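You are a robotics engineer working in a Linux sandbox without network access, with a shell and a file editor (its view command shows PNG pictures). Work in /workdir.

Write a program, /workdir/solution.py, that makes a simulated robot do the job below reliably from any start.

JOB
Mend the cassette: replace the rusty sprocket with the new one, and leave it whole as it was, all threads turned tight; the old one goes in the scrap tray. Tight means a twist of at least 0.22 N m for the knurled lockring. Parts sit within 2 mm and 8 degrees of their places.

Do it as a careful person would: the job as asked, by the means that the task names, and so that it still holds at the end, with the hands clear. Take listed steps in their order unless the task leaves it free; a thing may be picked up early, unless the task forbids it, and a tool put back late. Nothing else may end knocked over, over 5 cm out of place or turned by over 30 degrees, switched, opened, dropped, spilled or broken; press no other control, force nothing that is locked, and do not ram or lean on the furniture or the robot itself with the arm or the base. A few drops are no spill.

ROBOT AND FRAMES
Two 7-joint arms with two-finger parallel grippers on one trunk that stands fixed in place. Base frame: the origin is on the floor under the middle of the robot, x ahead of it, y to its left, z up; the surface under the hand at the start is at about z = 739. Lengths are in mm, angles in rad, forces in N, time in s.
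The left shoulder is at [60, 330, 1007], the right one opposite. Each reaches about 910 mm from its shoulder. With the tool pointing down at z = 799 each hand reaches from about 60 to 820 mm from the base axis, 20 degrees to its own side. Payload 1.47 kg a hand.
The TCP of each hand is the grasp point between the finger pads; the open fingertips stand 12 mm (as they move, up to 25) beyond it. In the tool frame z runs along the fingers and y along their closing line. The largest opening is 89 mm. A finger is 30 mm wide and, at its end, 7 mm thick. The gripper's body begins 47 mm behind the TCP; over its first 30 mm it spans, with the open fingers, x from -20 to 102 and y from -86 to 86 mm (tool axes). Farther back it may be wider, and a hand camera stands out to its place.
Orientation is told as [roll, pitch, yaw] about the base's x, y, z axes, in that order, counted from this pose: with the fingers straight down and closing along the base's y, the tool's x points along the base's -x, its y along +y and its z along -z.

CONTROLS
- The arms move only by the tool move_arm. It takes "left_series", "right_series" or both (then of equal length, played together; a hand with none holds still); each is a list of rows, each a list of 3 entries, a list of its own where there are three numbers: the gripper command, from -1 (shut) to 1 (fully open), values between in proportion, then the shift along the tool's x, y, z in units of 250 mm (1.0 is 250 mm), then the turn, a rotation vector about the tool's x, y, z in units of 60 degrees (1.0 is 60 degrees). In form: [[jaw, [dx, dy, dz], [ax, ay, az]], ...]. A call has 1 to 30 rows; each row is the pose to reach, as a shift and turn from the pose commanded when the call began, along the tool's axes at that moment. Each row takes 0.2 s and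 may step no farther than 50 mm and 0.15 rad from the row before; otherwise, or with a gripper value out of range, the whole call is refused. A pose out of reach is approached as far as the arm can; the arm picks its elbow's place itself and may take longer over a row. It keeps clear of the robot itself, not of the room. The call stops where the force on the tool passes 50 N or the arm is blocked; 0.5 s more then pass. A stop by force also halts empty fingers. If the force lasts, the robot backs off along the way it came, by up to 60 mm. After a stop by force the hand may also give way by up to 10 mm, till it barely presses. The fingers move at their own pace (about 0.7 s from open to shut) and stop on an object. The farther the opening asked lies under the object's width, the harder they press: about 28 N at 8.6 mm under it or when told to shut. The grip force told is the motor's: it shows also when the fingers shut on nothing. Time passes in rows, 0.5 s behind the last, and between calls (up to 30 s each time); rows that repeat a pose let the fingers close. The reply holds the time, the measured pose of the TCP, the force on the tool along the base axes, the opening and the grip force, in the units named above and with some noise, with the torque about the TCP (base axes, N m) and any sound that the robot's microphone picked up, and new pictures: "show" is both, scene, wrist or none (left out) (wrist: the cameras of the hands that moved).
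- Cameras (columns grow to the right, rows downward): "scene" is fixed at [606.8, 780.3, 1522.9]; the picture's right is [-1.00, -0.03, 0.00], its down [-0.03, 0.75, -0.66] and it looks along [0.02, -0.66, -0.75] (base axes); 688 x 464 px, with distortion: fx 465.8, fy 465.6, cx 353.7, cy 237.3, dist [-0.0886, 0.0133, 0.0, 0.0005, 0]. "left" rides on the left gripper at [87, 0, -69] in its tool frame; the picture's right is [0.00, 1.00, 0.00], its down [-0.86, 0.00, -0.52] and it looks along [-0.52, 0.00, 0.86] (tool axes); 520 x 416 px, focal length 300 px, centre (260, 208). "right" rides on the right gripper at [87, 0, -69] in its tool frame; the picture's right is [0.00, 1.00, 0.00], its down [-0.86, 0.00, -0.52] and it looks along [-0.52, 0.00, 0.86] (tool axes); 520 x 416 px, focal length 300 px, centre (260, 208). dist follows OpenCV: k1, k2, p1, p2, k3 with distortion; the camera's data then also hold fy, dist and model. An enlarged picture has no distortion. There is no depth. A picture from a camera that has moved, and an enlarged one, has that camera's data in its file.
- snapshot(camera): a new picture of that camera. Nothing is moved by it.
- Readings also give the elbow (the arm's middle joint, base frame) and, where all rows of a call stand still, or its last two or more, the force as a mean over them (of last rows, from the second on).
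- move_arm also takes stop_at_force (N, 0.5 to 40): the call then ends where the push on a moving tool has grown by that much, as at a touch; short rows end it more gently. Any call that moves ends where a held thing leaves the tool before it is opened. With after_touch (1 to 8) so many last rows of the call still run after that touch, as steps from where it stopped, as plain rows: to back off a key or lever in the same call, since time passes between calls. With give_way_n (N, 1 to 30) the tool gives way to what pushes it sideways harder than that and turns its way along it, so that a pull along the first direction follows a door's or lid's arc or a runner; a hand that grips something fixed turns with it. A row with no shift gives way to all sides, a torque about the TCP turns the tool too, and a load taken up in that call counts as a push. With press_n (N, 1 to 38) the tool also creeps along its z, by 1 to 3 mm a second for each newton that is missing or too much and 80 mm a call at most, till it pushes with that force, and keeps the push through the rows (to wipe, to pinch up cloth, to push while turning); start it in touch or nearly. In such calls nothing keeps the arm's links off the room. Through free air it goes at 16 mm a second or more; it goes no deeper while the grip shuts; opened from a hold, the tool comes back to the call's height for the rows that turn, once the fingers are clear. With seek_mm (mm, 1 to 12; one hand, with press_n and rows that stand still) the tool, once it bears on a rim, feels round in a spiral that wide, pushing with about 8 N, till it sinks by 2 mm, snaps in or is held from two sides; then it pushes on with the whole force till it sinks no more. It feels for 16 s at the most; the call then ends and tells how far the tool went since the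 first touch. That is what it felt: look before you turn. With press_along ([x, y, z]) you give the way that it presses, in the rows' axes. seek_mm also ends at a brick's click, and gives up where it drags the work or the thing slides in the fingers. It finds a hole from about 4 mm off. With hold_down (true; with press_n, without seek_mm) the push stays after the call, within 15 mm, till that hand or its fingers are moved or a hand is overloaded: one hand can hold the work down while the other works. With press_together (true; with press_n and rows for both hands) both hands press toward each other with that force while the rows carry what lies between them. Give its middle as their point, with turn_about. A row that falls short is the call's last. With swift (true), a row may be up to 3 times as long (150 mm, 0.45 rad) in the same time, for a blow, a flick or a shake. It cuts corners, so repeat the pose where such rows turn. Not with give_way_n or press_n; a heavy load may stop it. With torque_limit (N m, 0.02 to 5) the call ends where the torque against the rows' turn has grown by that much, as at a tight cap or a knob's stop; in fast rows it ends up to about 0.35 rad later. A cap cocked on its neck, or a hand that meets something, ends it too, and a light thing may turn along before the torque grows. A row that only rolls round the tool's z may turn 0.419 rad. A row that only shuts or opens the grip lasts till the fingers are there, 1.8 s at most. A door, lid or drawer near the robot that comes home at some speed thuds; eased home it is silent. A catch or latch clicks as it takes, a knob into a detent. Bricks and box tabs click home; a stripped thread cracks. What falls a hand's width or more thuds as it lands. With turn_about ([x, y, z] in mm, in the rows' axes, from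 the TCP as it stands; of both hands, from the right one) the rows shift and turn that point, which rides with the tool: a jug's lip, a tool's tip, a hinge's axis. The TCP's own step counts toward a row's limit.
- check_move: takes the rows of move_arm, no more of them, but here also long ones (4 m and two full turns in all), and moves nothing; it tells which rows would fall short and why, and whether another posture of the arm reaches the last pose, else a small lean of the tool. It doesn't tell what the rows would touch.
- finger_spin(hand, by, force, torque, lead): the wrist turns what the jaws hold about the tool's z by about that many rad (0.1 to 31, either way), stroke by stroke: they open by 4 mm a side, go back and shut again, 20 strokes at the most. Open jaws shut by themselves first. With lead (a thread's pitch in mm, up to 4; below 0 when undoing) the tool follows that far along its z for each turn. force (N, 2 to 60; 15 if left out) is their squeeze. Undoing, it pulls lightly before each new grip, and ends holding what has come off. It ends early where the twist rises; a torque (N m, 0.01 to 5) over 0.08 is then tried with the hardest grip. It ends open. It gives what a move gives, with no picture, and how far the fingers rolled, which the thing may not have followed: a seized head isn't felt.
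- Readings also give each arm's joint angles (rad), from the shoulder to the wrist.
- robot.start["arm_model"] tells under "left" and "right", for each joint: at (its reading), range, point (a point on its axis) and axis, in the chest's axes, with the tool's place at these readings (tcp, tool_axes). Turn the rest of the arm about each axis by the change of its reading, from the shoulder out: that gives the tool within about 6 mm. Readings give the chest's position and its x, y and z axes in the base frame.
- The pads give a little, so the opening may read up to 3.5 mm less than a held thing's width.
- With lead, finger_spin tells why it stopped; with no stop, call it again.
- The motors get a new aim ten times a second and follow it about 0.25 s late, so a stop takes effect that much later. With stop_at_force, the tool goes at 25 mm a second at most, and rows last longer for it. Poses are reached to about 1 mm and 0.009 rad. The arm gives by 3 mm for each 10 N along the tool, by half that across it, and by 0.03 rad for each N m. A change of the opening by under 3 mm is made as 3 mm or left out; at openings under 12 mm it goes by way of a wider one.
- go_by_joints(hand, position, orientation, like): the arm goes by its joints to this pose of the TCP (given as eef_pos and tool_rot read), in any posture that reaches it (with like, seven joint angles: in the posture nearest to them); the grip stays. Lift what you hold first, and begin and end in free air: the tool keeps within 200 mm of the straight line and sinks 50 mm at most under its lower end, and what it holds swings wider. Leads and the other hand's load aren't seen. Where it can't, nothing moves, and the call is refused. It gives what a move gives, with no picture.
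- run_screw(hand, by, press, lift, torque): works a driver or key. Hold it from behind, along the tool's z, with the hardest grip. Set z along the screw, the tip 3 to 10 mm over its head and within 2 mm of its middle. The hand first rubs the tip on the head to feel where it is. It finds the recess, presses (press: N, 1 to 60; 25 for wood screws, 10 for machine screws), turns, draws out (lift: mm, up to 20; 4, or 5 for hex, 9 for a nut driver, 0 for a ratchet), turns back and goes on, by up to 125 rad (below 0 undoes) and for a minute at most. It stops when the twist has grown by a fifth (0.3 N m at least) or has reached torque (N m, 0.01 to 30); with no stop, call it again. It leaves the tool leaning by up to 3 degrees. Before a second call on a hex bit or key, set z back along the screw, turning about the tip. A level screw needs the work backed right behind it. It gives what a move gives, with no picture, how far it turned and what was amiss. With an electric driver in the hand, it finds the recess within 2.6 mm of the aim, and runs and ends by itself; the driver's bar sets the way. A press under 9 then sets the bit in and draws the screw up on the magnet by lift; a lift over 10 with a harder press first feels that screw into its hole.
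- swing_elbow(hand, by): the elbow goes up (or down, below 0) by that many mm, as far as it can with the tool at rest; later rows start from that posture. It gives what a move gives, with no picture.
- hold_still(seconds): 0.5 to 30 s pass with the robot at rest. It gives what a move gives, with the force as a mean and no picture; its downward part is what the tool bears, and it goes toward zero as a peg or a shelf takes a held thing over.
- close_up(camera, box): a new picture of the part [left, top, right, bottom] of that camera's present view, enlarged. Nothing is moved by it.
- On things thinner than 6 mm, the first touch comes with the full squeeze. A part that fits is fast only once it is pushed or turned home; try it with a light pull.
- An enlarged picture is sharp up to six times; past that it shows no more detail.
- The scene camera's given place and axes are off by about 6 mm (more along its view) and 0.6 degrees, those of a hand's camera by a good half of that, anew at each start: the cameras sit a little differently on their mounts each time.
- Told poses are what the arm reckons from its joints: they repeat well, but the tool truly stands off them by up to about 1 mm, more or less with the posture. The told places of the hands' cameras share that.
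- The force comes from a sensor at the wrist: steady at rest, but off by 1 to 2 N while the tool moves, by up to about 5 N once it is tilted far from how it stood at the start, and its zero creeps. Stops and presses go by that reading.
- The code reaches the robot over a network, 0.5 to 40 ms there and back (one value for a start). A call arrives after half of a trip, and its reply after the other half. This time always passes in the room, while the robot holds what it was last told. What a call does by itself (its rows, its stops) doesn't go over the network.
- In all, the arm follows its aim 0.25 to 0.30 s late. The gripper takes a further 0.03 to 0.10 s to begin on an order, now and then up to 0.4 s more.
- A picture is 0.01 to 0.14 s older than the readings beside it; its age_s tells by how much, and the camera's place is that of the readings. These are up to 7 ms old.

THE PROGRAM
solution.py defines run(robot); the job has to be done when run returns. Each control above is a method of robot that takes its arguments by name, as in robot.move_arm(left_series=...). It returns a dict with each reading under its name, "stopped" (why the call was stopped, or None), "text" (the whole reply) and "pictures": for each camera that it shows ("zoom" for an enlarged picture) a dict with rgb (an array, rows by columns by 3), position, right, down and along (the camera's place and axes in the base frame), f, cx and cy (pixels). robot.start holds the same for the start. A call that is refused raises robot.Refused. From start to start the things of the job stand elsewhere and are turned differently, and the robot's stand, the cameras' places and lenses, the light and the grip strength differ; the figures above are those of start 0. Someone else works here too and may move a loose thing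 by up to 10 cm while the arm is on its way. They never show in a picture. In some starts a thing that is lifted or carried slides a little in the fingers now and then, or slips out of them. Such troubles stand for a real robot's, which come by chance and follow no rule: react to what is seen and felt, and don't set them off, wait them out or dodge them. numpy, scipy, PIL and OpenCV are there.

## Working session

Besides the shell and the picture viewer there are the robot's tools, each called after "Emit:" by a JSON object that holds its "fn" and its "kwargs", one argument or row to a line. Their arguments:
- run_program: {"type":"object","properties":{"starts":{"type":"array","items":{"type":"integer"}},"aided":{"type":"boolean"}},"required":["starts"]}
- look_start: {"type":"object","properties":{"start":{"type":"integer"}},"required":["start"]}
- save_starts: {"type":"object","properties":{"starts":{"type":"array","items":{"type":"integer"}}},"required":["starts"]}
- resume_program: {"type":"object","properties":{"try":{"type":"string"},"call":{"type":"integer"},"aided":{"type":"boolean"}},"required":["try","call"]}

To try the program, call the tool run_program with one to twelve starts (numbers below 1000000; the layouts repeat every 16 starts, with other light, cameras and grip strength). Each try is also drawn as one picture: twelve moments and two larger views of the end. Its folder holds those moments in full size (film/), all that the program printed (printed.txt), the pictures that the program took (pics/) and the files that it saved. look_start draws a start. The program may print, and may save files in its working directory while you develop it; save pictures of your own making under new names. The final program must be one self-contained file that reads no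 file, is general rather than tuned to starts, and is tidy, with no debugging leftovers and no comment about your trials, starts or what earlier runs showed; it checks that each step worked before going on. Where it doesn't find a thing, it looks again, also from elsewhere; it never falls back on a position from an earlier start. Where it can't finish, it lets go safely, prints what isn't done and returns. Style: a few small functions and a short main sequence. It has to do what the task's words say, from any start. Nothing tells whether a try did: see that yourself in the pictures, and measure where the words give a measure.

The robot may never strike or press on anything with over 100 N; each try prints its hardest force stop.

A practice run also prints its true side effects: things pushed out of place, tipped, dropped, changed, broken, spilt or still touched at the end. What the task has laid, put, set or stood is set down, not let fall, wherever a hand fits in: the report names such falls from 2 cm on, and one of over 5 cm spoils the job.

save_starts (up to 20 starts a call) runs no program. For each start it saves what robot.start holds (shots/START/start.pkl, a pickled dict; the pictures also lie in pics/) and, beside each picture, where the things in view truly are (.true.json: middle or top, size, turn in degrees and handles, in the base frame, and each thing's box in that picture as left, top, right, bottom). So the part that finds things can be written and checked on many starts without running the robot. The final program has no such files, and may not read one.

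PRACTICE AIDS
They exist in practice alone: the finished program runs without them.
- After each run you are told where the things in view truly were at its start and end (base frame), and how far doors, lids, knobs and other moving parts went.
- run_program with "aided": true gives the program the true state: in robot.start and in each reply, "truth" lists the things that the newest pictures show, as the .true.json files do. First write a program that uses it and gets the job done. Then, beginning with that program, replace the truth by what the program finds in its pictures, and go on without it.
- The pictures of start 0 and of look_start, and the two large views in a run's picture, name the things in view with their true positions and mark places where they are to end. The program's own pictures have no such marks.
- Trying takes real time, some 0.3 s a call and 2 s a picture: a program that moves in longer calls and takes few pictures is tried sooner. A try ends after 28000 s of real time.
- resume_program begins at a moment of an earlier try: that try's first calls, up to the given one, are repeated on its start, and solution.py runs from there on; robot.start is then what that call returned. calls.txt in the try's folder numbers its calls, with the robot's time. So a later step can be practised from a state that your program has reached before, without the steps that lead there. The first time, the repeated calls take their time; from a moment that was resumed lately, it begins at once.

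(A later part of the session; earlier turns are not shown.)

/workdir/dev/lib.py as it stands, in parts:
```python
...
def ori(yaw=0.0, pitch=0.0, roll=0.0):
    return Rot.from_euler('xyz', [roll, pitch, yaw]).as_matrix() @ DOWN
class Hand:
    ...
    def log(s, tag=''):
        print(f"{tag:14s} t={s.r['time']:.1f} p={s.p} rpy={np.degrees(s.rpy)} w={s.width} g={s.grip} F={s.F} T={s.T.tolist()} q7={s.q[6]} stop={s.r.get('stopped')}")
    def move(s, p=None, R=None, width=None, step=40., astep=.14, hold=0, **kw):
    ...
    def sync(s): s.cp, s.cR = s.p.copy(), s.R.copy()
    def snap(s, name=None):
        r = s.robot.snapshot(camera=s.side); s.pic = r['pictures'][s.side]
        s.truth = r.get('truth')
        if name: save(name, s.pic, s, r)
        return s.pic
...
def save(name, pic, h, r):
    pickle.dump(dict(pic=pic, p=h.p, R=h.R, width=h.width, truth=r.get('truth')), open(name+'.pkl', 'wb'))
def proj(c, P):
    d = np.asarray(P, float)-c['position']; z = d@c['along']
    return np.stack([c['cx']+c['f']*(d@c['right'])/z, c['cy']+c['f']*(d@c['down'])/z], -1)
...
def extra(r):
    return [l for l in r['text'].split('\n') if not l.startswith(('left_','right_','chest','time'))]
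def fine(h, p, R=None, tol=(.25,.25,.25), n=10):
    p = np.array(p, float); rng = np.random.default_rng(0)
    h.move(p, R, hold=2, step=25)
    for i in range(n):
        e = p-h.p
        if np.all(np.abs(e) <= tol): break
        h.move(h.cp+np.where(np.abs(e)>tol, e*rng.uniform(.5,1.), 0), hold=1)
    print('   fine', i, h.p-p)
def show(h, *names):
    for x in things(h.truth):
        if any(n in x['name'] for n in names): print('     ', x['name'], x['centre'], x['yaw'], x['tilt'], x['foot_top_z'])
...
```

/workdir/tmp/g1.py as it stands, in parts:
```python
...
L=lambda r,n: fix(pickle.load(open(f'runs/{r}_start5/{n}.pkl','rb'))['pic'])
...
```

```bash
cd /workdir; R=$(ls -d runs/* | tail -1); grep -v fine $R/printed.txt | head -12| cut -c1-170
```

```text
               t=246.2 p=[682.   85.6 882.5] rpy=[  0.11  -0.11 110.52] w=87.6 g=0.0 F=[ 0.1 -0.2 -0.1] T=[0.03, 0.0, -0.02] q7=-0.897 stop=None
grip           t=252.2 p=[681.2  85.9 842.4] rpy=[-0.11  0.   98.2 ] w=58.8 g=27.7 F=[ 0.3 -0.2  0.3] T=[0.04, 0.03, -0.02] q7=-1.098 stop=None
lift           t=254.6 p=[681.   85.8 862.9] rpy=[-0.11  0.   98.2 ] w=58.8 g=27.6 F=[ 0.1 -0.2 -0.2] T=[0.02, 0.01, -0.03] q7=-1.094 stop=None
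(0, 0, 0) [-0.1 -0.3] bottom at 823.7 [-0.4 -0.2] [-0.11  0.   98.2 ] [-0.1 -0.2  2.1] [ 0.04  0.05 -0.02] 58.8 False
      rusty sprocket [681.0, 86.0, 844.0] -82.0 0 [843.0, 845.0]
(0.7, 0, 0) [ 0.6 -0.3] bottom at 829.1 [-0.1 -0.3] [-0.11  0.   98.2 ] [ 0.2 -0.2  0.7] [ 0.03  0.02 -0.01] 58.8 True
      rusty sprocket [681.0, 86.0, 843.0] -82.0 0 [842.0, 844.0]
(-0.7, 0, 0) [-0.7 -0.1] bottom at 834.3 [-0.2 -0.1] [-0.06  0.   97.8 ] [ 1.1 -0.4  1. ] [ 0.01 -0.02  0.  ] 58.8 True
      rusty sprocket [681.0, 87.0, 843.0] -82.0 0 [842.0, 844.0]
(0, 0.7, 0) [0.1 0.7] bottom at 837.9 [0.5 1.3] [ 0.   -0.11 98.32] [ 0.1 -0.1  0.6] [ 0.01  0.   -0.02] 58.8 True
      rusty sprocket [681.0, 88.0, 843.0] -82.0 0 [842.0, 844.0]
(0, -0.7, 0) [ 0.6 -1. ] bottom at 838.0 [ 0.7 -0.7] [-0.11 -0.11 97.8 ] [ 0.1 -0.2  0.8] [ 0.02  0.   -0.03] 58.8 True
```

```bash
cd /workdir; sed -n 86,93p runs/005_start5/calls.txt; cat > dev/e9.py <<'E'
def run(robot):
    robot.start = robot.hold_still(seconds=.5)
    h = Hand(robot); h.log()
    C = np.array([680.93,85.93,838.])
    h.move([C[0],C[1],h.cp[2]+5], ori(2.3), hold=2)
    fine(h,[C[0],C[1],870],n=4)
    h.move(h.cp-[0,0,10], step=.7, stop_at_force=3); h.log('touch'); h.snap(); show(h,'lock')
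    h.move([C[0],C[1],h.p[2]-.7], ori(2.3), hold=1); h.log('press')
    for k in range(12):
        z=h.cp[2]
        h.move([C[0],C[1],z-1/3], ori(.2), astep=.1, torque_limit=.15); h.log('turn%d'%k); print(extra(h.r)[1:]); h.snap(); show(h,'lock')
        if h.r['stopped']: break
        h.move(width=47); h.move(R=ori(2.3), astep=.4, hold=1); h.move(width=0); h.log('grip')
    y=h.rpy[2]
    for k in range(14):
        h.move(R=ori(y-.03*(k+1)), hold=2); h.log('tight%d'%k); 
        if len(extra(h.r))>1: print(extra(h.r))
    h.snap(); show(h,'lock','stand','twelve')
    y=h.rpy[2]; h.sync()
    for k in range(8):
        h.move(R=ori(y+.02*(k+1)), hold=2); h.log('loose%d'%k)
    h.move(h.cp+[0,0,8], step=1, hold=2); h.log('pull'); h.snap(); show(h,'lock','stand')
E
cat dev/lib.py dev/e9.py > solution.py
```

```text
86 102.4 s move_arm
87 103.8 s move_arm
88 106.3 s move_arm
89 108.5 s move_arm
90 108.5 s snapshot
91 109.2 s move_arm
92 109.2 s snapshot
93 109.3 s close_up
```

Emit:
{"fn": "resume_program", "kwargs": {
  "try": "005_start5",
  "call": 90,
  "aided": true
}}

```text
start 5: the program ran to its end; ended at 225 s after 77 calls; force stops 0; side effects: wc lockring is still touched; picture: runs/012_start5/film.png
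truly, at the start (base frame, mm): riveted sprocket cluster middle [681.0, 86.0, 811.0], turned -82.0 degrees; sixteen tooth sprocket middle [681.0, 86.0, 820.0], turned -82.0 degrees; new sprocket middle [594.0, 415.0, 761.0], turned -32.0 degrees; thirteen tooth sprocket middle [681.0, 86.0, 829.0], turned -82.0 degrees; spacer ring middle [681.0, 86.0, 832.0], turned -82.0 degrees; twelve tooth sprocket middle [681.0, 86.0, 834.0], turned -82.0 degrees; knurled lockring middle [681.0, 86.0, 838.0], turned -114.0 degrees; rusty sprocket middle [681.0, 86.0, 824.0], turned -82.0 degrees; scrap top [749.0, -67.0, 746.0], turned -79.0 degrees; sprocket board middle [652.0, 329.0, 753.0], turned -82.0 degrees; cassette stand middle [681.0, 86.0, 790.0], turned -82.0 degrees
truly, at the end (base frame, mm): riveted sprocket cluster middle [681.0, 86.0, 811.0], turned -82.0 degrees; sixteen tooth sprocket middle [681.0, 86.0, 820.0], turned -82.0 degrees; new sprocket middle [594.0, 415.0, 761.0], turned -32.0 degrees; thirteen tooth sprocket middle [681.0, 86.0, 829.0], turned -82.0 degrees; spacer ring middle [681.0, 86.0, 832.0], turned -82.0 degrees; twelve tooth sprocket middle [681.0, 86.0, 834.0], turned -82.0 degrees; knurled lockring middle [681.0, 86.0, 837.0], turned 12.0 degrees; rusty sprocket middle [681.0, 86.0, 825.0], turned -82.0 degrees; scrap top [749.0, -67.0, 746.0], turned -79.0 degrees; cassette stand middle [681.0, 86.0, 790.0], turned -82.0 degrees; scrap tray middle [749.0, -67.0, 757.0], turned -79.0 degrees; sprocket board middle [652.0, 329.0, 753.0], turned -82.0 degrees; cassette leaflet middle [956.0, 160.0, 875.0], turned -78.0 degrees
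03, 0.02, 0.26] q7=-2.684 stop=None
tight8         t=207.6 p=[680.6  85.6 862.1] rpy=[ 0.   -0.29 14.09] w=39.3 g=27.7 F=[-0.4 -0.1  0.2] T=[0.05, -0.05, 0.27] q7=-2.712 stop=None
tight9         t=208.7 p=[680.7  85.7 862.1] rpy=[ 0.   -0.29 12.43] w=39.3 g=27.1 F=[ 0.4 -0.2  0.1] T=[-0.02, 0.05, 0.28] q7=-2.74 stop=None
tight10        t=209.8 p=[680.7  85.7 862.1] rpy=[ 0.   -0.29 10.49] w=39.3 g=27.8 F=[ 0.8 -0.7  0. ] T=[0.08, -0.02, 0.29] q7=-2.772 stop=None
tight11        t=210.9 p=[680.7  85.7 862.1] rpy=[ 0.   -0.29  9.11] w=39.3 g=27.7 F=[ 0.2 -0.6  0.3] T=[0.13, 0.01, 0.3] q7=-2.794 stop=None
tight12        t=212.1 p=[680.8  85.7 862.1] rpy=[0.11 0.   7.22] w=39.3 g=27.8 F=[ 0.8 -0.4  0.1] T=[0.09, 0.08, 0.32] q7=-2.824 stop=None
tight13        t=213.2 p=[680.8  85.7 862. ] rpy=[0.11 0.   5.5 ] w=39.3 g=27.2 F=[ 0.5 -0.1  0.1] T=[-0.11, 0.05, 0.42] q7=-2.85 stop=None
      twelve tooth sprocket [681.0, 86.0, 834.0] -83.0 0 [833.0, 835.0]
      knurled lockring [681.0, 86.0, 837.0] 7.0 0 [832.0, 842.0]
      cassette stand [681.0, 86.0, 790.0] -82.0 0 [743.0, 838.0]
loose0         t=214.3 p=[680.8  85.7 862. ] rpy=[0.11 0.   5.67] w=39.3 g=27.5 F=[0.1 0.3 0. ] T=[0.12, 0.0, -0.22] q7=-2.847 stop=None
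loose1         t=215.5 p=[680.8  85.7 862. ] rpy=[0.11 0.   6.47] w=39.3 g=27.9 F=[0.1 0.2 0.1] T=[0.03, -0.01, -0.33] q7=-2.833 stop=None
loose2         t=216.6 p=[680.7  85.7 862. ] rpy=[0.11 0.   7.51] w=39.3 g=27.8 F=[ 0.8 -0.3  0.2] T=[0.16, 0.04, -0.37] q7=-2.817 stop=None
loose3         t=217.8 p=[680.7  85.7 862. ] rpy=[0.11 0.   8.71] w=39.3 g=27.2 F=[0.5 0.  0. ] T=[0.04, -0.04, -0.44] q7=-2.796 stop=None
loose4         t=218.9 p=[680.7  85.7 862. ] rpy=[ 0.   -0.11 10.03] w=39.3 g=28.0 F=[-1.   0.3  1.1] T=[0.11, 0.09, -0.33] q7=-2.775 stop=None
loose5         t=220.0 p=[680.7  85.7 862. ] rpy=[ 0.   -0.11 11.12] w=39.3 g=27.6 F=[1.  0.  0.1] T=[-0.08, -0.07, -0.34] q7=-2.758 stop=None
loose6         t=221.1 p=[680.7  85.6 862. ] rpy=[ 0.   -0.06 12.49] w=39.3 g=28.4 F=[-1.2  0.8  0.8] T=[-0.16, -0.04, -0.23] q7=-2.735 stop=None
loose7         t=222.3 p=[680.7  85.6 862. ] rpy=[ 0.   -0.06 13.58] w=39.3 g=27.6 F=[0.7 0.5 0.3] T=[-0.2, -0.1, -0.22] q7=-2.716 stop=None
pull           t=224.8 p=[680.7  85.7 862. ] rpy=[ 0.11  0.   13.69] w=39.3 g=28.1 F=[  5.5  -1.8 -12.2] T=[-0.05, -0.14, -0.2] q7=-2.712 stop=None
      knurled lockring [681.0, 86.0, 837.0] 12.0 0 [832.0, 842.0]
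      cassette stand [681.0, 86.0, 790.0] -82.0 0 [743.0, 838.0]
```

```bash
cd /workdir; R=$(ls -d runs/* | tail -1); grep -v -e fine -e '^\[\]' -e 'mean over' $R/printed.txt | cut -c1-190
```

```text
               t=109.5 p=[680.7  86.5 873.2] rpy=[  -0.17   -0.11 -174.12] w=39.3 g=27.8 F=[ 0.4 -0.1 -0.4] T=[0.01, 0.06, -0.01] q7=0.12 stop=None
touch          t=119.0 p=[680.8  86.1 865. ] rpy=[ -0.17   0.   131.89] w=39.3 g=28.3 F=[-0.1  0.1  0. ] T=[-0.02, -0.04, -0.01] q7=-0.784 stop=stopped in row 9 (left hand): the force on the
      knurled lockring [681.0, 86.0, 840.0] 12.0 0 [835.0, 845.0]
press          t=120.0 p=[680.8  86.1 865. ] rpy=[ -0.17   0.   131.89] w=39.3 g=27.4 F=[ 0.  -0.1  0.2] T=[0.0, 0.0, 0.0] q7=-0.784 stop=None
turn0          t=124.7 p=[681.1  86.  864.6] rpy=[-0.11 -0.11 11.4 ] w=39.3 g=28.4 F=[ 0.7 -0.3  1.4] T=[0.03, -0.02, 0.03] q7=-2.758 stop=None
      knurled lockring [681.0, 86.0, 840.0] -109.0 0 [835.0, 845.0]
grip           t=128.5 p=[681.1  85.9 864.3] rpy=[ -0.11   0.   131.61] w=39.3 g=27.7 F=[1.3 0.5 0.2] T=[0.0, 0.03, -0.02] q7=-0.785 stop=None
turn1          t=133.2 p=[681.2  85.9 863.9] rpy=[-0.11  0.   11.57] w=39.3 g=28.0 F=[0.1 0.2 0. ] T=[0.0, -0.03, -0.01] q7=-2.754 stop=None
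      knurled lockring [681.0, 86.0, 839.0] 131.0 0 [835.0, 844.0]
grip           t=137.6 p=[681.3  85.7 864. ] rpy=[ -0.11   0.   131.89] w=39.3 g=27.3 F=[0.2 0.2 0. ] T=[-0.03, 0.02, -0.02] q7=-0.782 stop=None
turn2          t=142.3 p=[681.   85.8 863.6] rpy=[-0.11  0.11 11.4 ] w=39.3 g=27.8 F=[0.1 0.1 0.1] T=[0.06, -0.01, -0.02] q7=-2.773 stop=None
      knurled lockring [681.0, 86.0, 839.0] 11.0 0 [834.0, 844.0]
grip           t=146.3 p=[680.8  86.1 863.4] rpy=[  0.     0.11 132.01] w=39.3 g=27.9 F=[0.3 2.1 0.1] T=[0.01, 0.03, -0.01] q7=-0.785 stop=None
turn3          t=151.1 p=[681.4  86.1 863.1] rpy=[ 0.11 -0.11 11.63] w=39.3 g=27.4 F=[ 3.7 -0.2  0. ] T=[0.07, -0.03, 0.01] q7=-2.756 stop=None
      knurled lockring [681.0, 86.0, 839.0] -109.0 0 [834.0, 844.0]
grip           t=155.4 p=[680.9  85.9 863.8] rpy=[  0.    -0.11 131.72] w=39.3 g=27.6 F=[-0.1 -0.2 -0.1] T=[0.03, -0.02, -0.02] q7=-0.78 stop=None
turn4          t=160.1 p=[680.9  85.8 863.5] rpy=[ 0.    0.   11.52] w=39.3 g=27.4 F=[ 0.3 -0.4  0.1] T=[0.03, 0.0, 0.02] q7=-2.761 stop=None
      knurled lockring [681.0, 86.0, 838.0] 131.0 0 [834.0, 843.0]
grip           t=164.5 p=[681.3  85.8 863.3] rpy=[ -0.11   0.   131.72] w=39.3 g=27.4 F=[ 0.4 -0.1  0.2] T=[0.02, 0.02, -0.05] q7=-0.78 stop=None
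turn5          t=169.6 p=[680.9  85.9 863. ] rpy=[ 0.    0.   11.52] w=39.3 g=27.9 F=[ 0.2 -0.2  0.1] T=[0.01, 0.01, -0.01] q7=-2.763 stop=None
      knurled lockring [681.0, 86.0, 838.0] 11.0 0 [833.0, 843.0]
grip           t=173.6 p=[681.3  85.6 862.9] rpy=[  0.     0.17 131.89] w=39.3 g=28.4 F=[0.1 0.  0.1] T=[-0.02, 0.0, -0.01] q7=-0.787 stop=None
turn6          t=178.4 p=[680.6  85.6 862.4] rpy=[ 0.11  0.17 11.4 ] w=39.3 g=27.8 F=[0.1 0.2 0.1] T=[0.02, 0.01, -0.02] q7=-2.761 stop=None
      knurled lockring [681.0, 86.0, 838.0] -110.0 0 [833.0, 843.0]
grip           t=182.7 p=[680.9  85.9 862.6] rpy=[  0.     0.11 131.78] w=39.3 g=27.5 F=[-0.2  0.   0.1] T=[0.02, -0.02, -0.02] q7=-0.789 stop=None
turn7          t=187.4 p=[681.1  85.7 862.3] rpy=[ 0.11  0.17 11.57] w=39.3 g=27.2 F=[ 0.3 -0.2 -0.1] T=[0.05, 0.0, -0.03] q7=-2.759 stop=None
      knurled lockring [681.0, 86.0, 838.0] 130.0 0 [833.0, 842.0]
grip           t=191.8 p=[681.1  85.6 862.4] rpy=[  0.     0.23 131.72] w=39.3 g=27.5 F=[ 0.2 -0.2  0. ] T=[0.02, 0.01, -0.03] q7=-0.784 stop=None
turn8          t=197.3 p=[680.8  85.6 862.1] rpy=[ 0.11  0.23 28.48] w=39.3 g=27.2 F=[-0.1  0.1  0.1] T=[0.01, -0.06, -0.16] q7=-2.482 stop=stopped in row 19 (left hand): the torque grew by 
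['stopped in row 19 (left hand): the torque grew by the amount asked; the commanded pose is now the measured one']
      knurled lockring [681.0, 86.0, 837.0] 27.0 0 [832.0, 842.0]
tight0         t=198.5 p=[680.8  85.6 862.1] rpy=[ 0.11  0.23 27.5 ] w=39.3 g=27.3 F=[ 0.5 -0.2  0.1] T=[-0.02, -0.12, 0.14] q7=-2.498 stop=None
tight1         t=199.6 p=[680.8  85.6 862.1] rpy=[ 0.11  0.23 25.78] w=39.3 g=27.4 F=[ 1.4 -0.7 -0.1] T=[0.09, 0.03, 0.11] q7=-2.524 stop=None
tight2         t=200.8 p=[680.7  85.6 862.1] rpy=[ 0.11  0.17 24.01] w=39.3 g=27.8 F=[ 1.3  0.1 -0.2] T=[-0.03, -0.04, 0.15] q7=-2.553 stop=None
tight3         t=201.9 p=[680.7  85.6 862.1] rpy=[ 0.11  0.17 22.4 ] w=39.3 g=27.8 F=[-1.2  0.1  0.8] T=[0.02, -0.03, 0.18] q7=-2.58 stop=None
tight4         t=203.0 p=[680.7  85.6 862.1] rpy=[ 0.11  0.23 20.91] w=39.3 g=27.2 F=[ 1.  -0.9 -0.2] T=[0.11, 0.03, 0.17] q7=-2.604 stop=None
tight5         t=204.2 p=[680.8  85.6 862.1] rpy=[ 0.11  0.23 18.91] w=39.3 g=27.9 F=[-0.6 -0.2  0. ] T=[-0.02, 0.03, 0.2] q7=-2.635 stop=None
tight6         t=205.3 p=[680.6  85.6 862.1] rpy=[ 0.   -0.29 17.3 ] w=39.3 g=27.8 F=[ 0.3 -0.2  0.1] T=[-0.04, -0.08, 0.23] q7=-2.662 stop=None
tight7         t=206.4 p=[680.6  85.6 862.1] rpy=[ 0.   -0.29 15.87] w=39.3 g=27.7 F=[ 0.8 -0.6  0.1] T=[0.03, 0.02, 0.26] q7=-2.684 stop=None
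tight8         t=207.6 p=[680.6  85.6 862.1] rpy=[ 0.   -0.29 14.09] w=39.3 g=27.7 F=[-0.4 -0.1  0.2] T=[0.05, -0.05, 0.27] q7=-2.712 stop=None
tight9         t=208.7 p=[680.7  85.7 862.1] rpy=[ 0.   -0.29 12.43] w=39.3 g=27.1 F=[ 0.4 -0.2  0.1] T=[-0.02, 0.05, 0.28] q7=-2.74 stop=None
tight10        t=209.8 p=[680.7  85.7 862.1] rpy=[ 0.   -0.29 10.49] w=39.3 g=27.8 F=[ 0.8 -0.7  0. ] T=[0.08, -0.02, 0.29] q7=-2.772 stop=None
tight11        t=210.9 p=[680.7  85.7 862.1] rpy=[ 0.   -0.29  9.11] w=39.3 g=27.7 F=[ 0.2 -0.6  0.3] T=[0.13, 0.01, 0.3] q7=-2.794 stop=None
tight12        t=212.1 p=[680.8  85.7 862.1] rpy=[0.11 0.   7.22] w=39.3 g=27.8 F=[ 0.8 -0.4  0.1] T=[0.09, 0.08, 0.32] q7=-2.824 stop=None
tight13        t=213.2 p=[680.8  85.7 862. ] rpy=[0.11 0.   5.5 ] w=39.3 g=27.2 F=[ 0.5 -0.1  0.1] T=[-0.11, 0.05, 0.42] q7=-2.85 stop=None
      twelve tooth sprocket [681.0, 86.0, 834.0] -83.0 0 [833.0, 835.0]
      knurled lockring [681.0, 86.0, 837.0] 7.0 0 [832.0, 842.0]
      cassette stand [681.0, 86.0, 790.0] -82.0 0 [743.0, 838.0]
loose0         t=214.3 p=[680.8  85.7 862. ] rpy=[0.11 0.   5.67] w=39.3 g=27.5 F=[0.1 0.3 0. ] T=[0.12, 0.0, -0.22] q7=-2.847 stop=None
loose1         t=215.5 p=[680.8  85.7 862. ] rpy=[0.11 0.   6.47] w=39.3 g=27.9 F=[0.1 0.2 0.1] T=[0.03, -0.01, -0.33] q7=-2.833 stop=None
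loose2         t=216.6 p=[680.7  85.7 862. ] rpy=[0.11 0.   7.51] w=39.3 g=27.8 F=[ 0.8 -0.3  0.2] T=[0.16, 0.04, -0.37] q7=-2.817 stop=None
loose3         t=217.8 p=[680.7  85.7 862. ] rpy=[0.11 0.   8.71] w=39.3 g=27.2 F=[0.5 0.  0. ] T=[0.04, -0.04, -0.44] q7=-2.796 stop=None
loose4         t=218.9 p=[680.7  85.7 862. ] rpy=[ 0.   -0.11 10.03] w=39.3 g=28.0 F=[-1.   0.3  1.1] T=[0.11, 0.09, -0.33] q7=-2.775 stop=None
loose5         t=220.0 p=[680.7  85.7 862. ] rpy=[ 0.   -0.11 11.12] w=39.3 g=27.6 F=[1.  0.  0.1] T=[-0.08, -0.07, -0.34] q7=-2.758 stop=None
loose6         t=221.1 p=[680.7  85.6 862. ] rpy=[ 0.   -0.06 12.49] w=39.3 g=28.4 F=[-1.2  0.8  0.8] T=[-0.16, -0.04, -0.23] q7=-2.735 stop=None
loose7         t=222.3 p=[680.7  85.6 862. ] rpy=[ 0.   -0.06 13.58] w=39.3 g=27.6 F=[0.7 0.5 0.3] T=[-0.2, -0.1, -0.22] q7=-2.716 stop=None
pull           t=224.8 p=[680.7  85.7 862. ] rpy=[ 0.11  0.   13.69] w=39.3 g=28.1 F=[  5.5  -1.8 -12.2] T=[-0.05, -0.14, -0.2] q7=-2.712 stop=None
      knurled lockring [681.0, 86.0, 837.0] 12.0 0 [832.0, 842.0]
      cassette stand [681.0, 86.0, 790.0] -82.0 0 [743.0, 838.0]
```

```bash
cd /workdir; tail -3 runs/012_start5/calls.txt; cat > dev/e9.py <<'E'
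def run(robot):
    robot.start = robot.hold_still(seconds=.5)
    h = Hand(robot); h.log()
    h.move(width=47); h.move(R=ori(2.3), astep=.4, hold=1); h.move(width=0); h.log('grip')
    y=h.rpy[2]
    for k in range(14):
        h.move(R=ori(y-.08*(k+1)), astep=.03, hold=3); h.log('tight%d'%k); 
        print([e for e in extra(h.r) if 'allow' not in e and 'mean' not in e])
    h.snap(); show(h,'lock','stand')
    h.move(width=47); h.move(width=0)
    for d in (3,6,9,12):
        h.move(h.cp+[-3,0,0], step=1, hold=2); h.log('push'); h.snap(); show(h,'stand')
E
cat dev/lib.py dev/e9.py > solution.py
```

```text
165 222.3 s move_arm
166 224.8 s move_arm
167 224.8 s snapshot
```

Emit:
{"fn": "resume_program", "kwargs": {
  "try": "012_start5",
  "call": 165,
  "aided": true
}}

```text
start 5: the program ran to its end; ended at 260 s after 29 calls; force stops 0; side effects: wc lockring is still touched; picture: runs/013_start5/film.png
truly, at the start (base frame, mm): riveted sprocket cluster middle [681.0, 86.0, 811.0], turned -82.0 degrees; sixteen tooth sprocket middle [681.0, 86.0, 820.0], turned -82.0 degrees; new sprocket middle [594.0, 415.0, 761.0], turned -32.0 degrees; thirteen tooth sprocket middle [681.0, 86.0, 829.0], turned -82.0 degrees; spacer ring middle [681.0, 86.0, 832.0], turned -82.0 degrees; twelve tooth sprocket middle [681.0, 86.0, 834.0], turned -82.0 degrees; knurled lockring middle [681.0, 86.0, 838.0], turned -114.0 degrees; rusty sprocket middle [681.0, 86.0, 824.0], turned -82.0 degrees; scrap top [749.0, -67.0, 746.0], turned -79.0 degrees; sprocket board middle [652.0, 329.0, 753.0], turned -82.0 degrees; cassette stand middle [681.0, 86.0, 790.0], turned -82.0 degrees
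truly, at the end (base frame, mm): riveted sprocket cluster middle [676.0, 86.0, 813.0], turned -82.0 degrees; sixteen tooth sprocket middle [676.0, 86.0, 821.0], turned -82.0 degrees; new sprocket middle [594.0, 415.0, 761.0], turned -32.0 degrees; thirteen tooth sprocket middle [676.0, 86.0, 831.0], turned -82.0 degrees; spacer ring middle [676.0, 86.0, 834.0], turned -82.0 degrees; twelve tooth sprocket middle [676.0, 86.0, 836.0], turned -83.0 degrees; knurled lockring middle [676.0, 86.0, 839.0], turned 0.0 degrees; rusty sprocket middle [676.0, 86.0, 826.0], turned -82.0 degrees; scrap top [749.0, -67.0, 746.0], turned -79.0 degrees; cassette stand middle [677.0, 86.0, 792.0], turned -82.0 degrees; scrap tray middle [749.0, -67.0, 757.0], turned -79.0 degrees; sprocket board middle [652.0, 329.0, 753.0], turned -82.0 degrees; cassette leaflet middle [956.0, 160.0, 875.0], turned -78.0 degrees
[-1.3  2.2  1.4] T=[0.11, 0.01, 0.38] q7=-1.049 stop=None
[]
tight4         t=236.3 p=[681.4  85.7 861.8] rpy=[  0.     0.   110.41] w=40.3 g=27.9 F=[-0.7  0.   0.7] T=[0.04, -0.08, 0.36] q7=-1.127 stop=None
[]
tight5         t=238.0 p=[681.3  85.6 861.8] rpy=[ -0.11   0.   105.6 ] w=40.3 g=28.6 F=[ 1.6 -0.6  0.2] T=[0.03, -0.12, 0.29] q7=-1.206 stop=None
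[]
tight6         t=239.7 p=[681.3  85.6 861.8] rpy=[ -0.11   0.   100.78] w=40.3 g=28.1 F=[-1.5 -0.5  1. ] T=[0.11, -0.06, 0.13] q7=-1.285 stop=None
[]
tight7         t=241.5 p=[681.3  85.5 861.8] rpy=[-0.11  0.   96.09] w=40.0 g=28.1 F=[-1.9 -0.1  1.3] T=[0.07, -0.05, 0.0] q7=-1.361 stop=None
[]
tight8         t=243.2 p=[681.3  85.9 861.8] rpy=[ 0.    0.   91.44] w=39.3 g=28.0 F=[-0.3  0.   0.9] T=[0.04, 0.22, -0.02] q7=-1.447 stop=None
[]
tight9         t=244.9 p=[681.3  85.9 861.8] rpy=[ 0.    0.   87.61] w=39.5 g=27.8 F=[-1.5 -0.4  1.4] T=[0.07, 0.03, 0.48] q7=-1.51 stop=None
[]
tight10        t=246.7 p=[681.3  86.2 861.7] rpy=[ 0.   -0.17 83.02] w=40.0 g=27.4 F=[ 1.9  1.6 -0.2] T=[0.03, -0.13, 0.4] q7=-1.583 stop=None
[]
tight11        t=248.4 p=[680.7  85.1 861.7] rpy=[ 0.11  0.29 78.21] w=40.3 g=27.9 F=[-1.4 -0.6  1. ] T=[-0.01, -0.04, 0.36] q7=-1.662 stop=None
[]
tight12        t=250.1 p=[681.2  86.2 861.7] rpy=[ 0.06 -0.11 73.34] w=40.3 g=27.6 F=[ 2.1 -0.3  0. ] T=[0.03, -0.01, 0.23] q7=-1.74 stop=None
[]
tight13        t=251.9 p=[681.   85.7 861.8] rpy=[ 0.11  0.11 68.7 ] w=40.3 g=28.1 F=[1.8 0.3 0.2] T=[0.08, 0.17, 0.1] q7=-1.815 stop=None
[]
      knurled lockring [681.0, 86.0, 837.0] 0.0 0 [832.0, 842.0]
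      cassette stand [681.0, 86.0, 790.0] -82.0 0 [743.0, 838.0]
push           t=255.8 p=[680.8  85.5 861.6] rpy=[ 0.    0.06 68.3 ] w=40.0 g=27.4 F=[10.3 -2.9  0.3] T=[0.06, 0.12, -0.07] q7=-1.82 stop=None
      cassette stand [681.0, 86.0, 790.0] -82.0 0 [743.0, 838.0]
push           t=257.4 p=[679.5  85.5 862.2] rpy=[-0.52 -0.11 68.41] w=40.0 g=27.8 F=[13.3 -2.7  0.2] T=[0.01, -0.16, -0.07] q7=-1.822 stop=None
      cassette stand [681.0, 86.0, 791.0] -82.0 1 [743.0, 839.0]
push           t=258.9 p=[677.4  85.7 863.1] rpy=[-1.03 -0.06 68.41] w=40.0 g=27.6 F=[14.5 -3.2  0. ] T=[-0.07, -0.38, -0.04] q7=-1.826 stop=None
      cassette stand [679.0, 86.0, 792.0] -82.0 1 [743.0, 841.0]
push           t=260.5 p=[674.7  85.9 863.6] rpy=[-1.2  -0.23 68.41] w=40.0 g=28.1 F=[15.6 -3.2 -3.1] T=[-0.04, -0.4, -0.05] q7=-1.826 stop=None
      cassette stand [677.0, 86.0, 792.0] -82.0 2 [743.0, 842.0]
```

```bash
cd /workdir; cat > tmp/g2.py <<'E'
import sys; sys.path.insert(0,'tmp')
from g1 import *
def ortho(c,C,yaw,half,res):
    a=np.arange(-half,half,res); X,Y=np.meshgrid(a,a); y=np.radians(yaw)
    P=np.array(C)+np.stack([X*np.cos(y)-Y*np.sin(y),X*np.sin(y)+Y*np.cos(y),0*X],-1)
    uv=proj(c,P).astype(np.float32)-.5
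    I=cv2.remap(c['rgb'],uv[...,0],uv[...,1],cv2.INTER_LINEAR); I=(255*(I/255)**.7).astype(np.uint8)
    n=len(a)//2; I[n,::4]=255; I[::4,n]=255
    return I
C=[680.93,85.93]
r1=[ortho(L('005',n),C+[z],-82,80,.4) for n,z in (('cal0',763),('cal2',763),('cal3',763),('cal4',763))]
r2=[ortho(L('005',n),C+[z],-82,60,.3) for n,z in (('cal0',806),('cal2',806),('cal3',806),('cal4',806))]
r3=[ortho(L('006','peg'),[618.3,231.6,764],-82,30,.15),ortho(L('006','peg'),[618.3,231.6,760.3],-82,30,.15),ortho(L('006','barez'),C+[838],-82,20,.1),ortho(L('006','baretop'),C+[838],-82,20,.1)]
Image.fromarray(np.vstack([np.hstack(r) for r in (r1,r2,r3)])).save('tmp/a.png')
E
python3 tmp/g2.py
```

```text
(no output)
```

View /workdir/tmp/a.png

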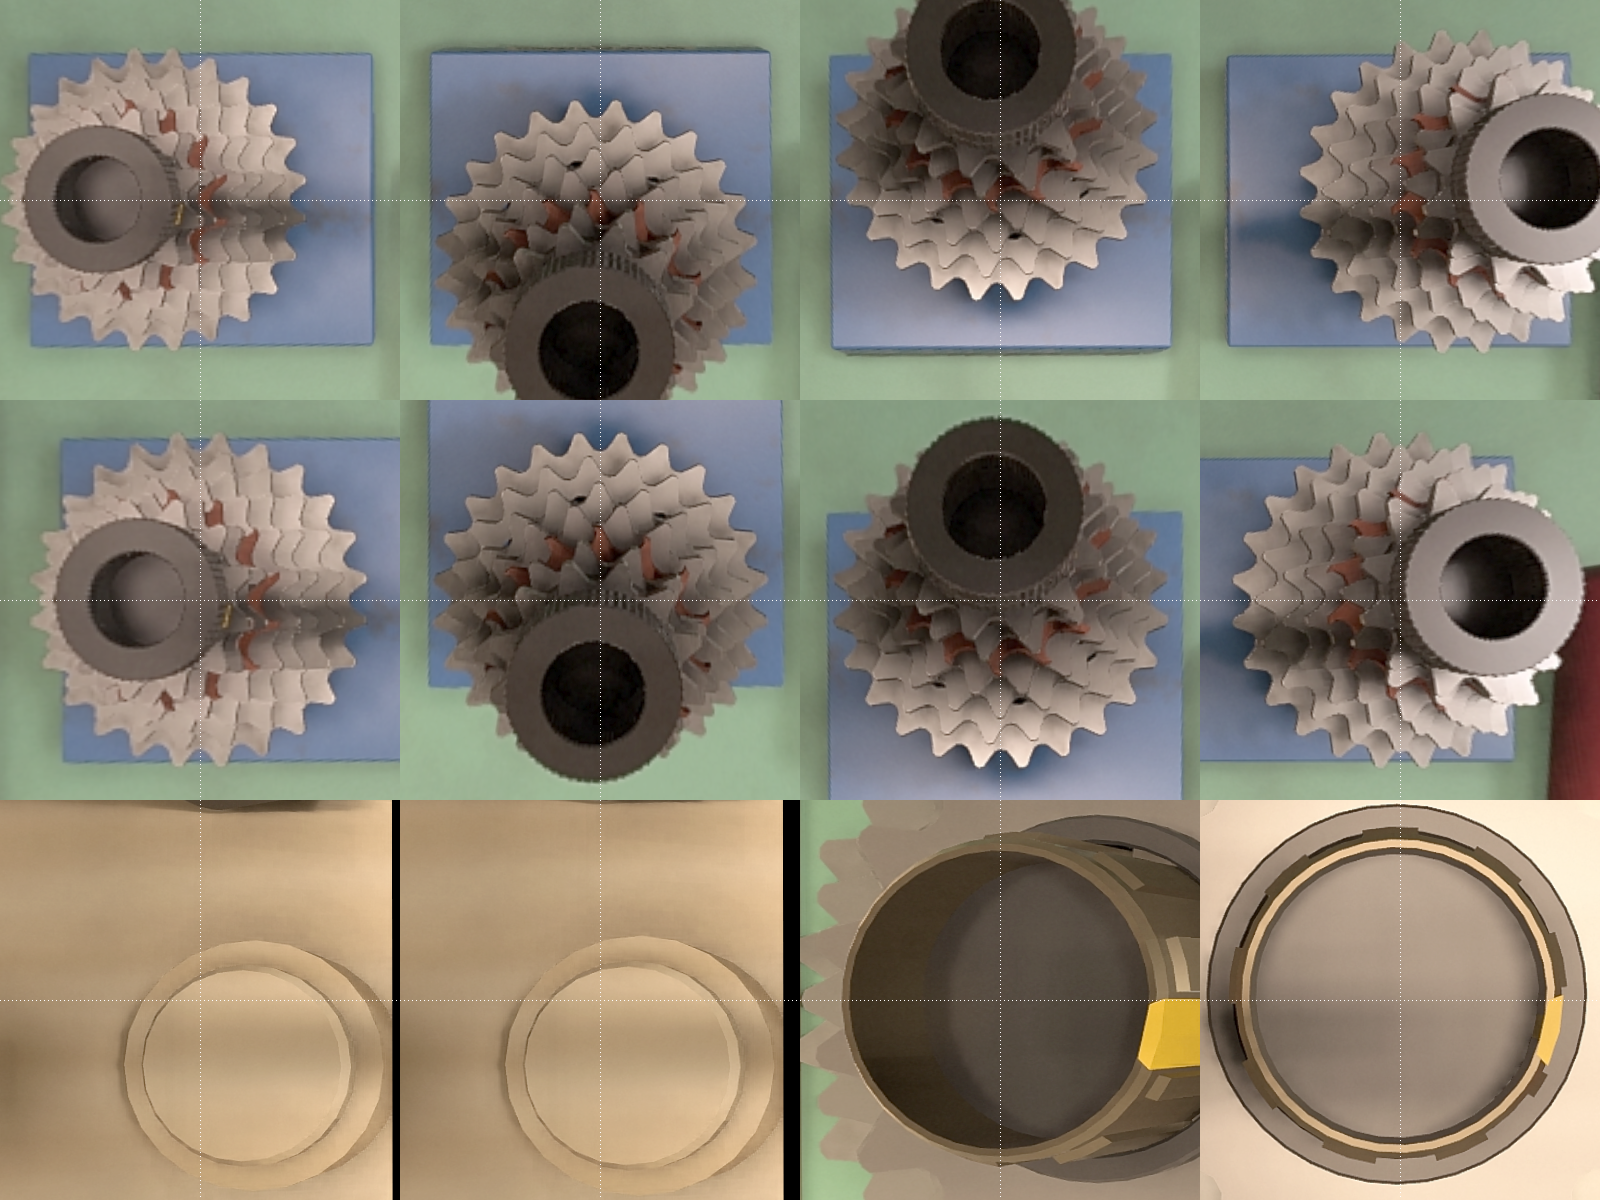

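Emit:
{"fn": "save_starts", "kwargs": {
  "starts": [16,32,48,64,80,96,21,37,53,69,24,40,56,25,41,27,43,23,39,17]
}}

```text
shots/16: start.pkl, pics/000_scene.true.json, pics/000_right.true.json, pics/000_left.true.json
shots/32: start.pkl, pics/000_scene.true.json, pics/000_right.true.json, pics/000_left.true.json
shots/48: start.pkl, pics/000_scene.true.json, pics/000_right.true.json, pics/000_left.true.json
shots/64: start.pkl, pics/000_scene.true.json, pics/000_right.true.json, pics/000_left.true.json
shots/80: start.pkl, pics/000_scene.true.json, pics/000_right.true.json, pics/000_left.true.json
shots/96: start.pkl, pics/000_scene.true.json, pics/000_right.true.json, pics/000_left.true.json
shots/21: start.pkl, pics/000_scene.true.json, pics/000_right.true.json, pics/000_left.true.json
shots/37: start.pkl, pics/000_scene.true.json, pics/000_right.true.json, pics/000_left.true.json
shots/53: start.pkl, pics/000_scene.true.json, pics/000_right.true.json, pics/000_left.true.json
shots/69: start.pkl, pics/000_scene.true.json, pics/000_right.true.json, pics/000_left.true.json
shots/24: start.pkl, pics/000_scene.true.json, pics/000_right.true.json, pics/000_left.true.json
shots/40: start.pkl, pics/000_scene.true.json, pics/000_right.true.json, pics/000_left.true.json
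shots/56: start.pkl, pics/000_scene.true.json, pics/000_right.true.json, pics/000_left.true.json
shots/25: start.pkl, pics/000_scene.true.json, pics/000_right.true.json, pics/000_left.true.json
shots/41: start.pkl, pics/000_scene.true.json, pics/000_right.true.json, pics/000_left.true.json
shots/27: start.pkl, pics/000_scene.true.json, pics/000_right.true.json, pics/000_left.true.json
shots/43: start.pkl, pics/000_scene.true.json, pics/000_right.true.json, pics/000_left.true.json
shots/23: start.pkl, pics/000_scene.true.json, pics/000_right.true.json, pics/000_left.true.json
shots/39: start.pkl, pics/000_scene.true.json, pics/000_right.true.json, pics/000_left.true.json
shots/17: start.pkl, pics/000_scene.true.json, pics/000_right.true.json, pics/000_left.true.json
```

```bash
cd /workdir; python3 - <<'E' | sed 's/\.0//g'
import pickle, json, numpy as np, glob, os
S=sorted([int(x) for x in os.listdir('shots')],key=lambda s:(s%16,s))
for s in S:
    if s%16 not in (0,5,8,9,11,7,1): continue
    T={}
    for f in glob.glob(f'shots/{s}/pics/*.true.json'):
        for t in json.load(open(f))['things']: T[t['name']]=t
    d=pickle.load(open(f'shots/{s}/start.pkl','rb')); c=d['pictures']['left']
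    g=lambda n:(T[n]['centre'],T[n]['size'][0],T[n]['yaw'],T[n]['tilt']) if n in T else None
    print(s,g('riveted sprocket cluster'),g('knurled lockring')[2],g('new sprocket'),g('scrap tray'),c['f'],c['rgb'].shape[:2],(c['position']-d['left_eef_pos']).round(1))
E
```

```text
0 ([734, 104, 805], 94, -101, 0) -54 ([759, 444, 756], 56, -51, 0) ([658, -85, 754], 131, -103, 0) 299.5 (416, 520) [-86.4  -1.9  69. ]
16 ([734, 104, 805], 94, -101, 0) -54 ([759, 444, 756], 56, -51, 0) ([658, -85, 754], 131, -103, 0) 299.5 (416, 520) [-86.8  -1.5  68.7]
32 ([734, 104, 805], 94, -101, 0) -54 ([759, 444, 756], 56, -51, 0) ([658, -85, 754], 131, -103, 0) 299.5 (416, 520) [-86.4  -1.6  68.9]
48 ([734, 104, 805], 94, -101, 0) -54 ([759, 444, 756], 56, -51, 0) ([658, -85, 754], 131, -103, 0) 299.5 (416, 520) [-86.8  -1.3  69. ]
64 ([734, 104, 805], 94, -101, 0) -54 ([759, 444, 756], 56, -51, 0) ([658, -85, 754], 131, -103, 0) 299.5 (416, 520) [-86.5  -1.6  68.9]
80 ([734, 104, 805], 94, -101, 0) -54 ([759, 444, 756], 56, -51, 0) ([658, -85, 754], 131, -103, 0) 299.5 (416, 520) [-86.4  -1.4  68.8]
96 ([734, 104, 805], 94, -101, 0) -54 ([759, 444, 756], 56, -51, 0) ([658, -85, 754], 131, -103, 0) 299.5 (416, 520) [-86.7  -1.3  68.9]
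1 ([694, 75, 798], 97, -99, 0) 157 ([709, 406, 748], 58, -49, 0) ([638, -166, 744], 138, -123, 0) 299.5 (416, 520) [-86.7  -1.3  68.7]
17 ([694, 75, 798], 97, -99, 0) 157 ([709, 406, 748], 58, -49, 0) ([638, -166, 744], 138, -123, 0) 299.5 (416, 520) [-86.3  -1.5  68.9]
5 ([681, 86, 811], 98, -82, 0) -114 ([594, 415, 761], 59, -32, 0) None 299.5 (416, 520) [-86.3  -1.6  68.7]
21 ([681, 86, 811], 98, -82, 0) -114 ([594, 415, 761], 59, -32, 0) None 299.5 (416, 520) [-86.4  -1.4  69. ]
37 ([681, 86, 811], 98, -82, 0) -114 ([594, 415, 761], 59, -32, 0) None 299.5 (416, 520) [-86.5  -1.4  69.1]
53 ([681, 86, 811], 98, -82, 0) -114 ([594, 415, 761], 59, -32, 0) None 299.5 (416, 520) [-86.5  -1.9  68.8]
69 ([681, 86, 811], 98, -82, 0) -114 ([594, 415, 761], 59, -32, 0) None 299.5 (416, 520) [-86.5  -1.3  68.8]
7 ([713, 83, 815], 99, -96, 0) -176 ([710, 422, 763], 59, -46, 0) None 299.5 (416, 520) [-86.7  -1.3  68.7]
23 ([713, 83, 815], 99, -96, 0) -176 ([710, 422, 763], 59, -46, 0) ([670, -91, 759], 137, -115, 0) 299.5 (416, 520) [-86.5  -1.3  68.7]
39 ([713, 83, 815], 99, -96, 0) -176 ([710, 422, 763], 59, -46, 0) ([670, -91, 759], 137, -115, 0) 299.5 (416, 520) [-86.6  -1.1  68.6]
8 ([709, 121, 798], 95, -78, 0) -125 ([604, 437, 750], 57, -28, 0) ([754, -95, 745], 134, -49, 0) 299.5 (416, 520) [-86.4  -1.6  68.8]
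24 ([709, 121, 798], 95, -78, 0) -125 ([604, 437, 750], 57, -28, 0) ([754, -95, 745], 134, -49, 0) 299.5 (416, 520) [-86.3  -1.5  69.2]
40 ([709, 121, 798], 95, -78, 0) -125 ([604, 437, 750], 57, -28, 0) ([754, -95, 745], 134, -49, 0) 299.5 (416, 520) [-86.4  -1.3  68.7]
56 ([709, 121, 798], 95, -78, 0) -125 ([604, 437, 750], 57, -28, 0) ([754, -95, 745], 134, -49, 0) 299.5 (416, 520) [-86.8  -1.5  68.7]
9 ([590, 284, 803], 98, -81, 0) -122 ([496, 610, 752], 59, -31, 0) ([614, 36, 750], 143, -52, 0) 299.5 (416, 520) [-86.4  -1.5  69.3]
25 ([590, 284, 803], 98, -81, 0) -122 ([496, 610, 752], 59, -31, 0) ([614, 36, 750], 143, -52, 0) 299.5 (416, 520) [-86.2  -1.4  68.9]
41 ([590, 284, 803], 98, -81, 0) -122 ([496, 610, 752], 59, -31, 0) ([614, 36, 750], 143, -52, 0) 299.5 (416, 520) [-85.9  -1.3  68.6]
11 ([721, 91, 796], 93, -94, 0) 19 ([705, 427, 749], 56, -44, 0) ([700, -80, 745], 138, -96, 0) 299.5 (416, 520) [-86.3  -1.1  68.8]
27 ([721, 91, 796], 93, -94, 0) 19 ([705, 427, 749], 56, -44, 0) ([700, -80, 745], 138, -96, 0) 299.5 (416, 520) [-86.6  -1.3  68.6]
43 ([721, 91, 796], 93, -94, 0) 19 ([705, 427, 749], 56, -44, 0) ([700, -80, 745], 138, -96, 0) 299.5 (416, 520) [-86.6  -1.5  68.6]
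```

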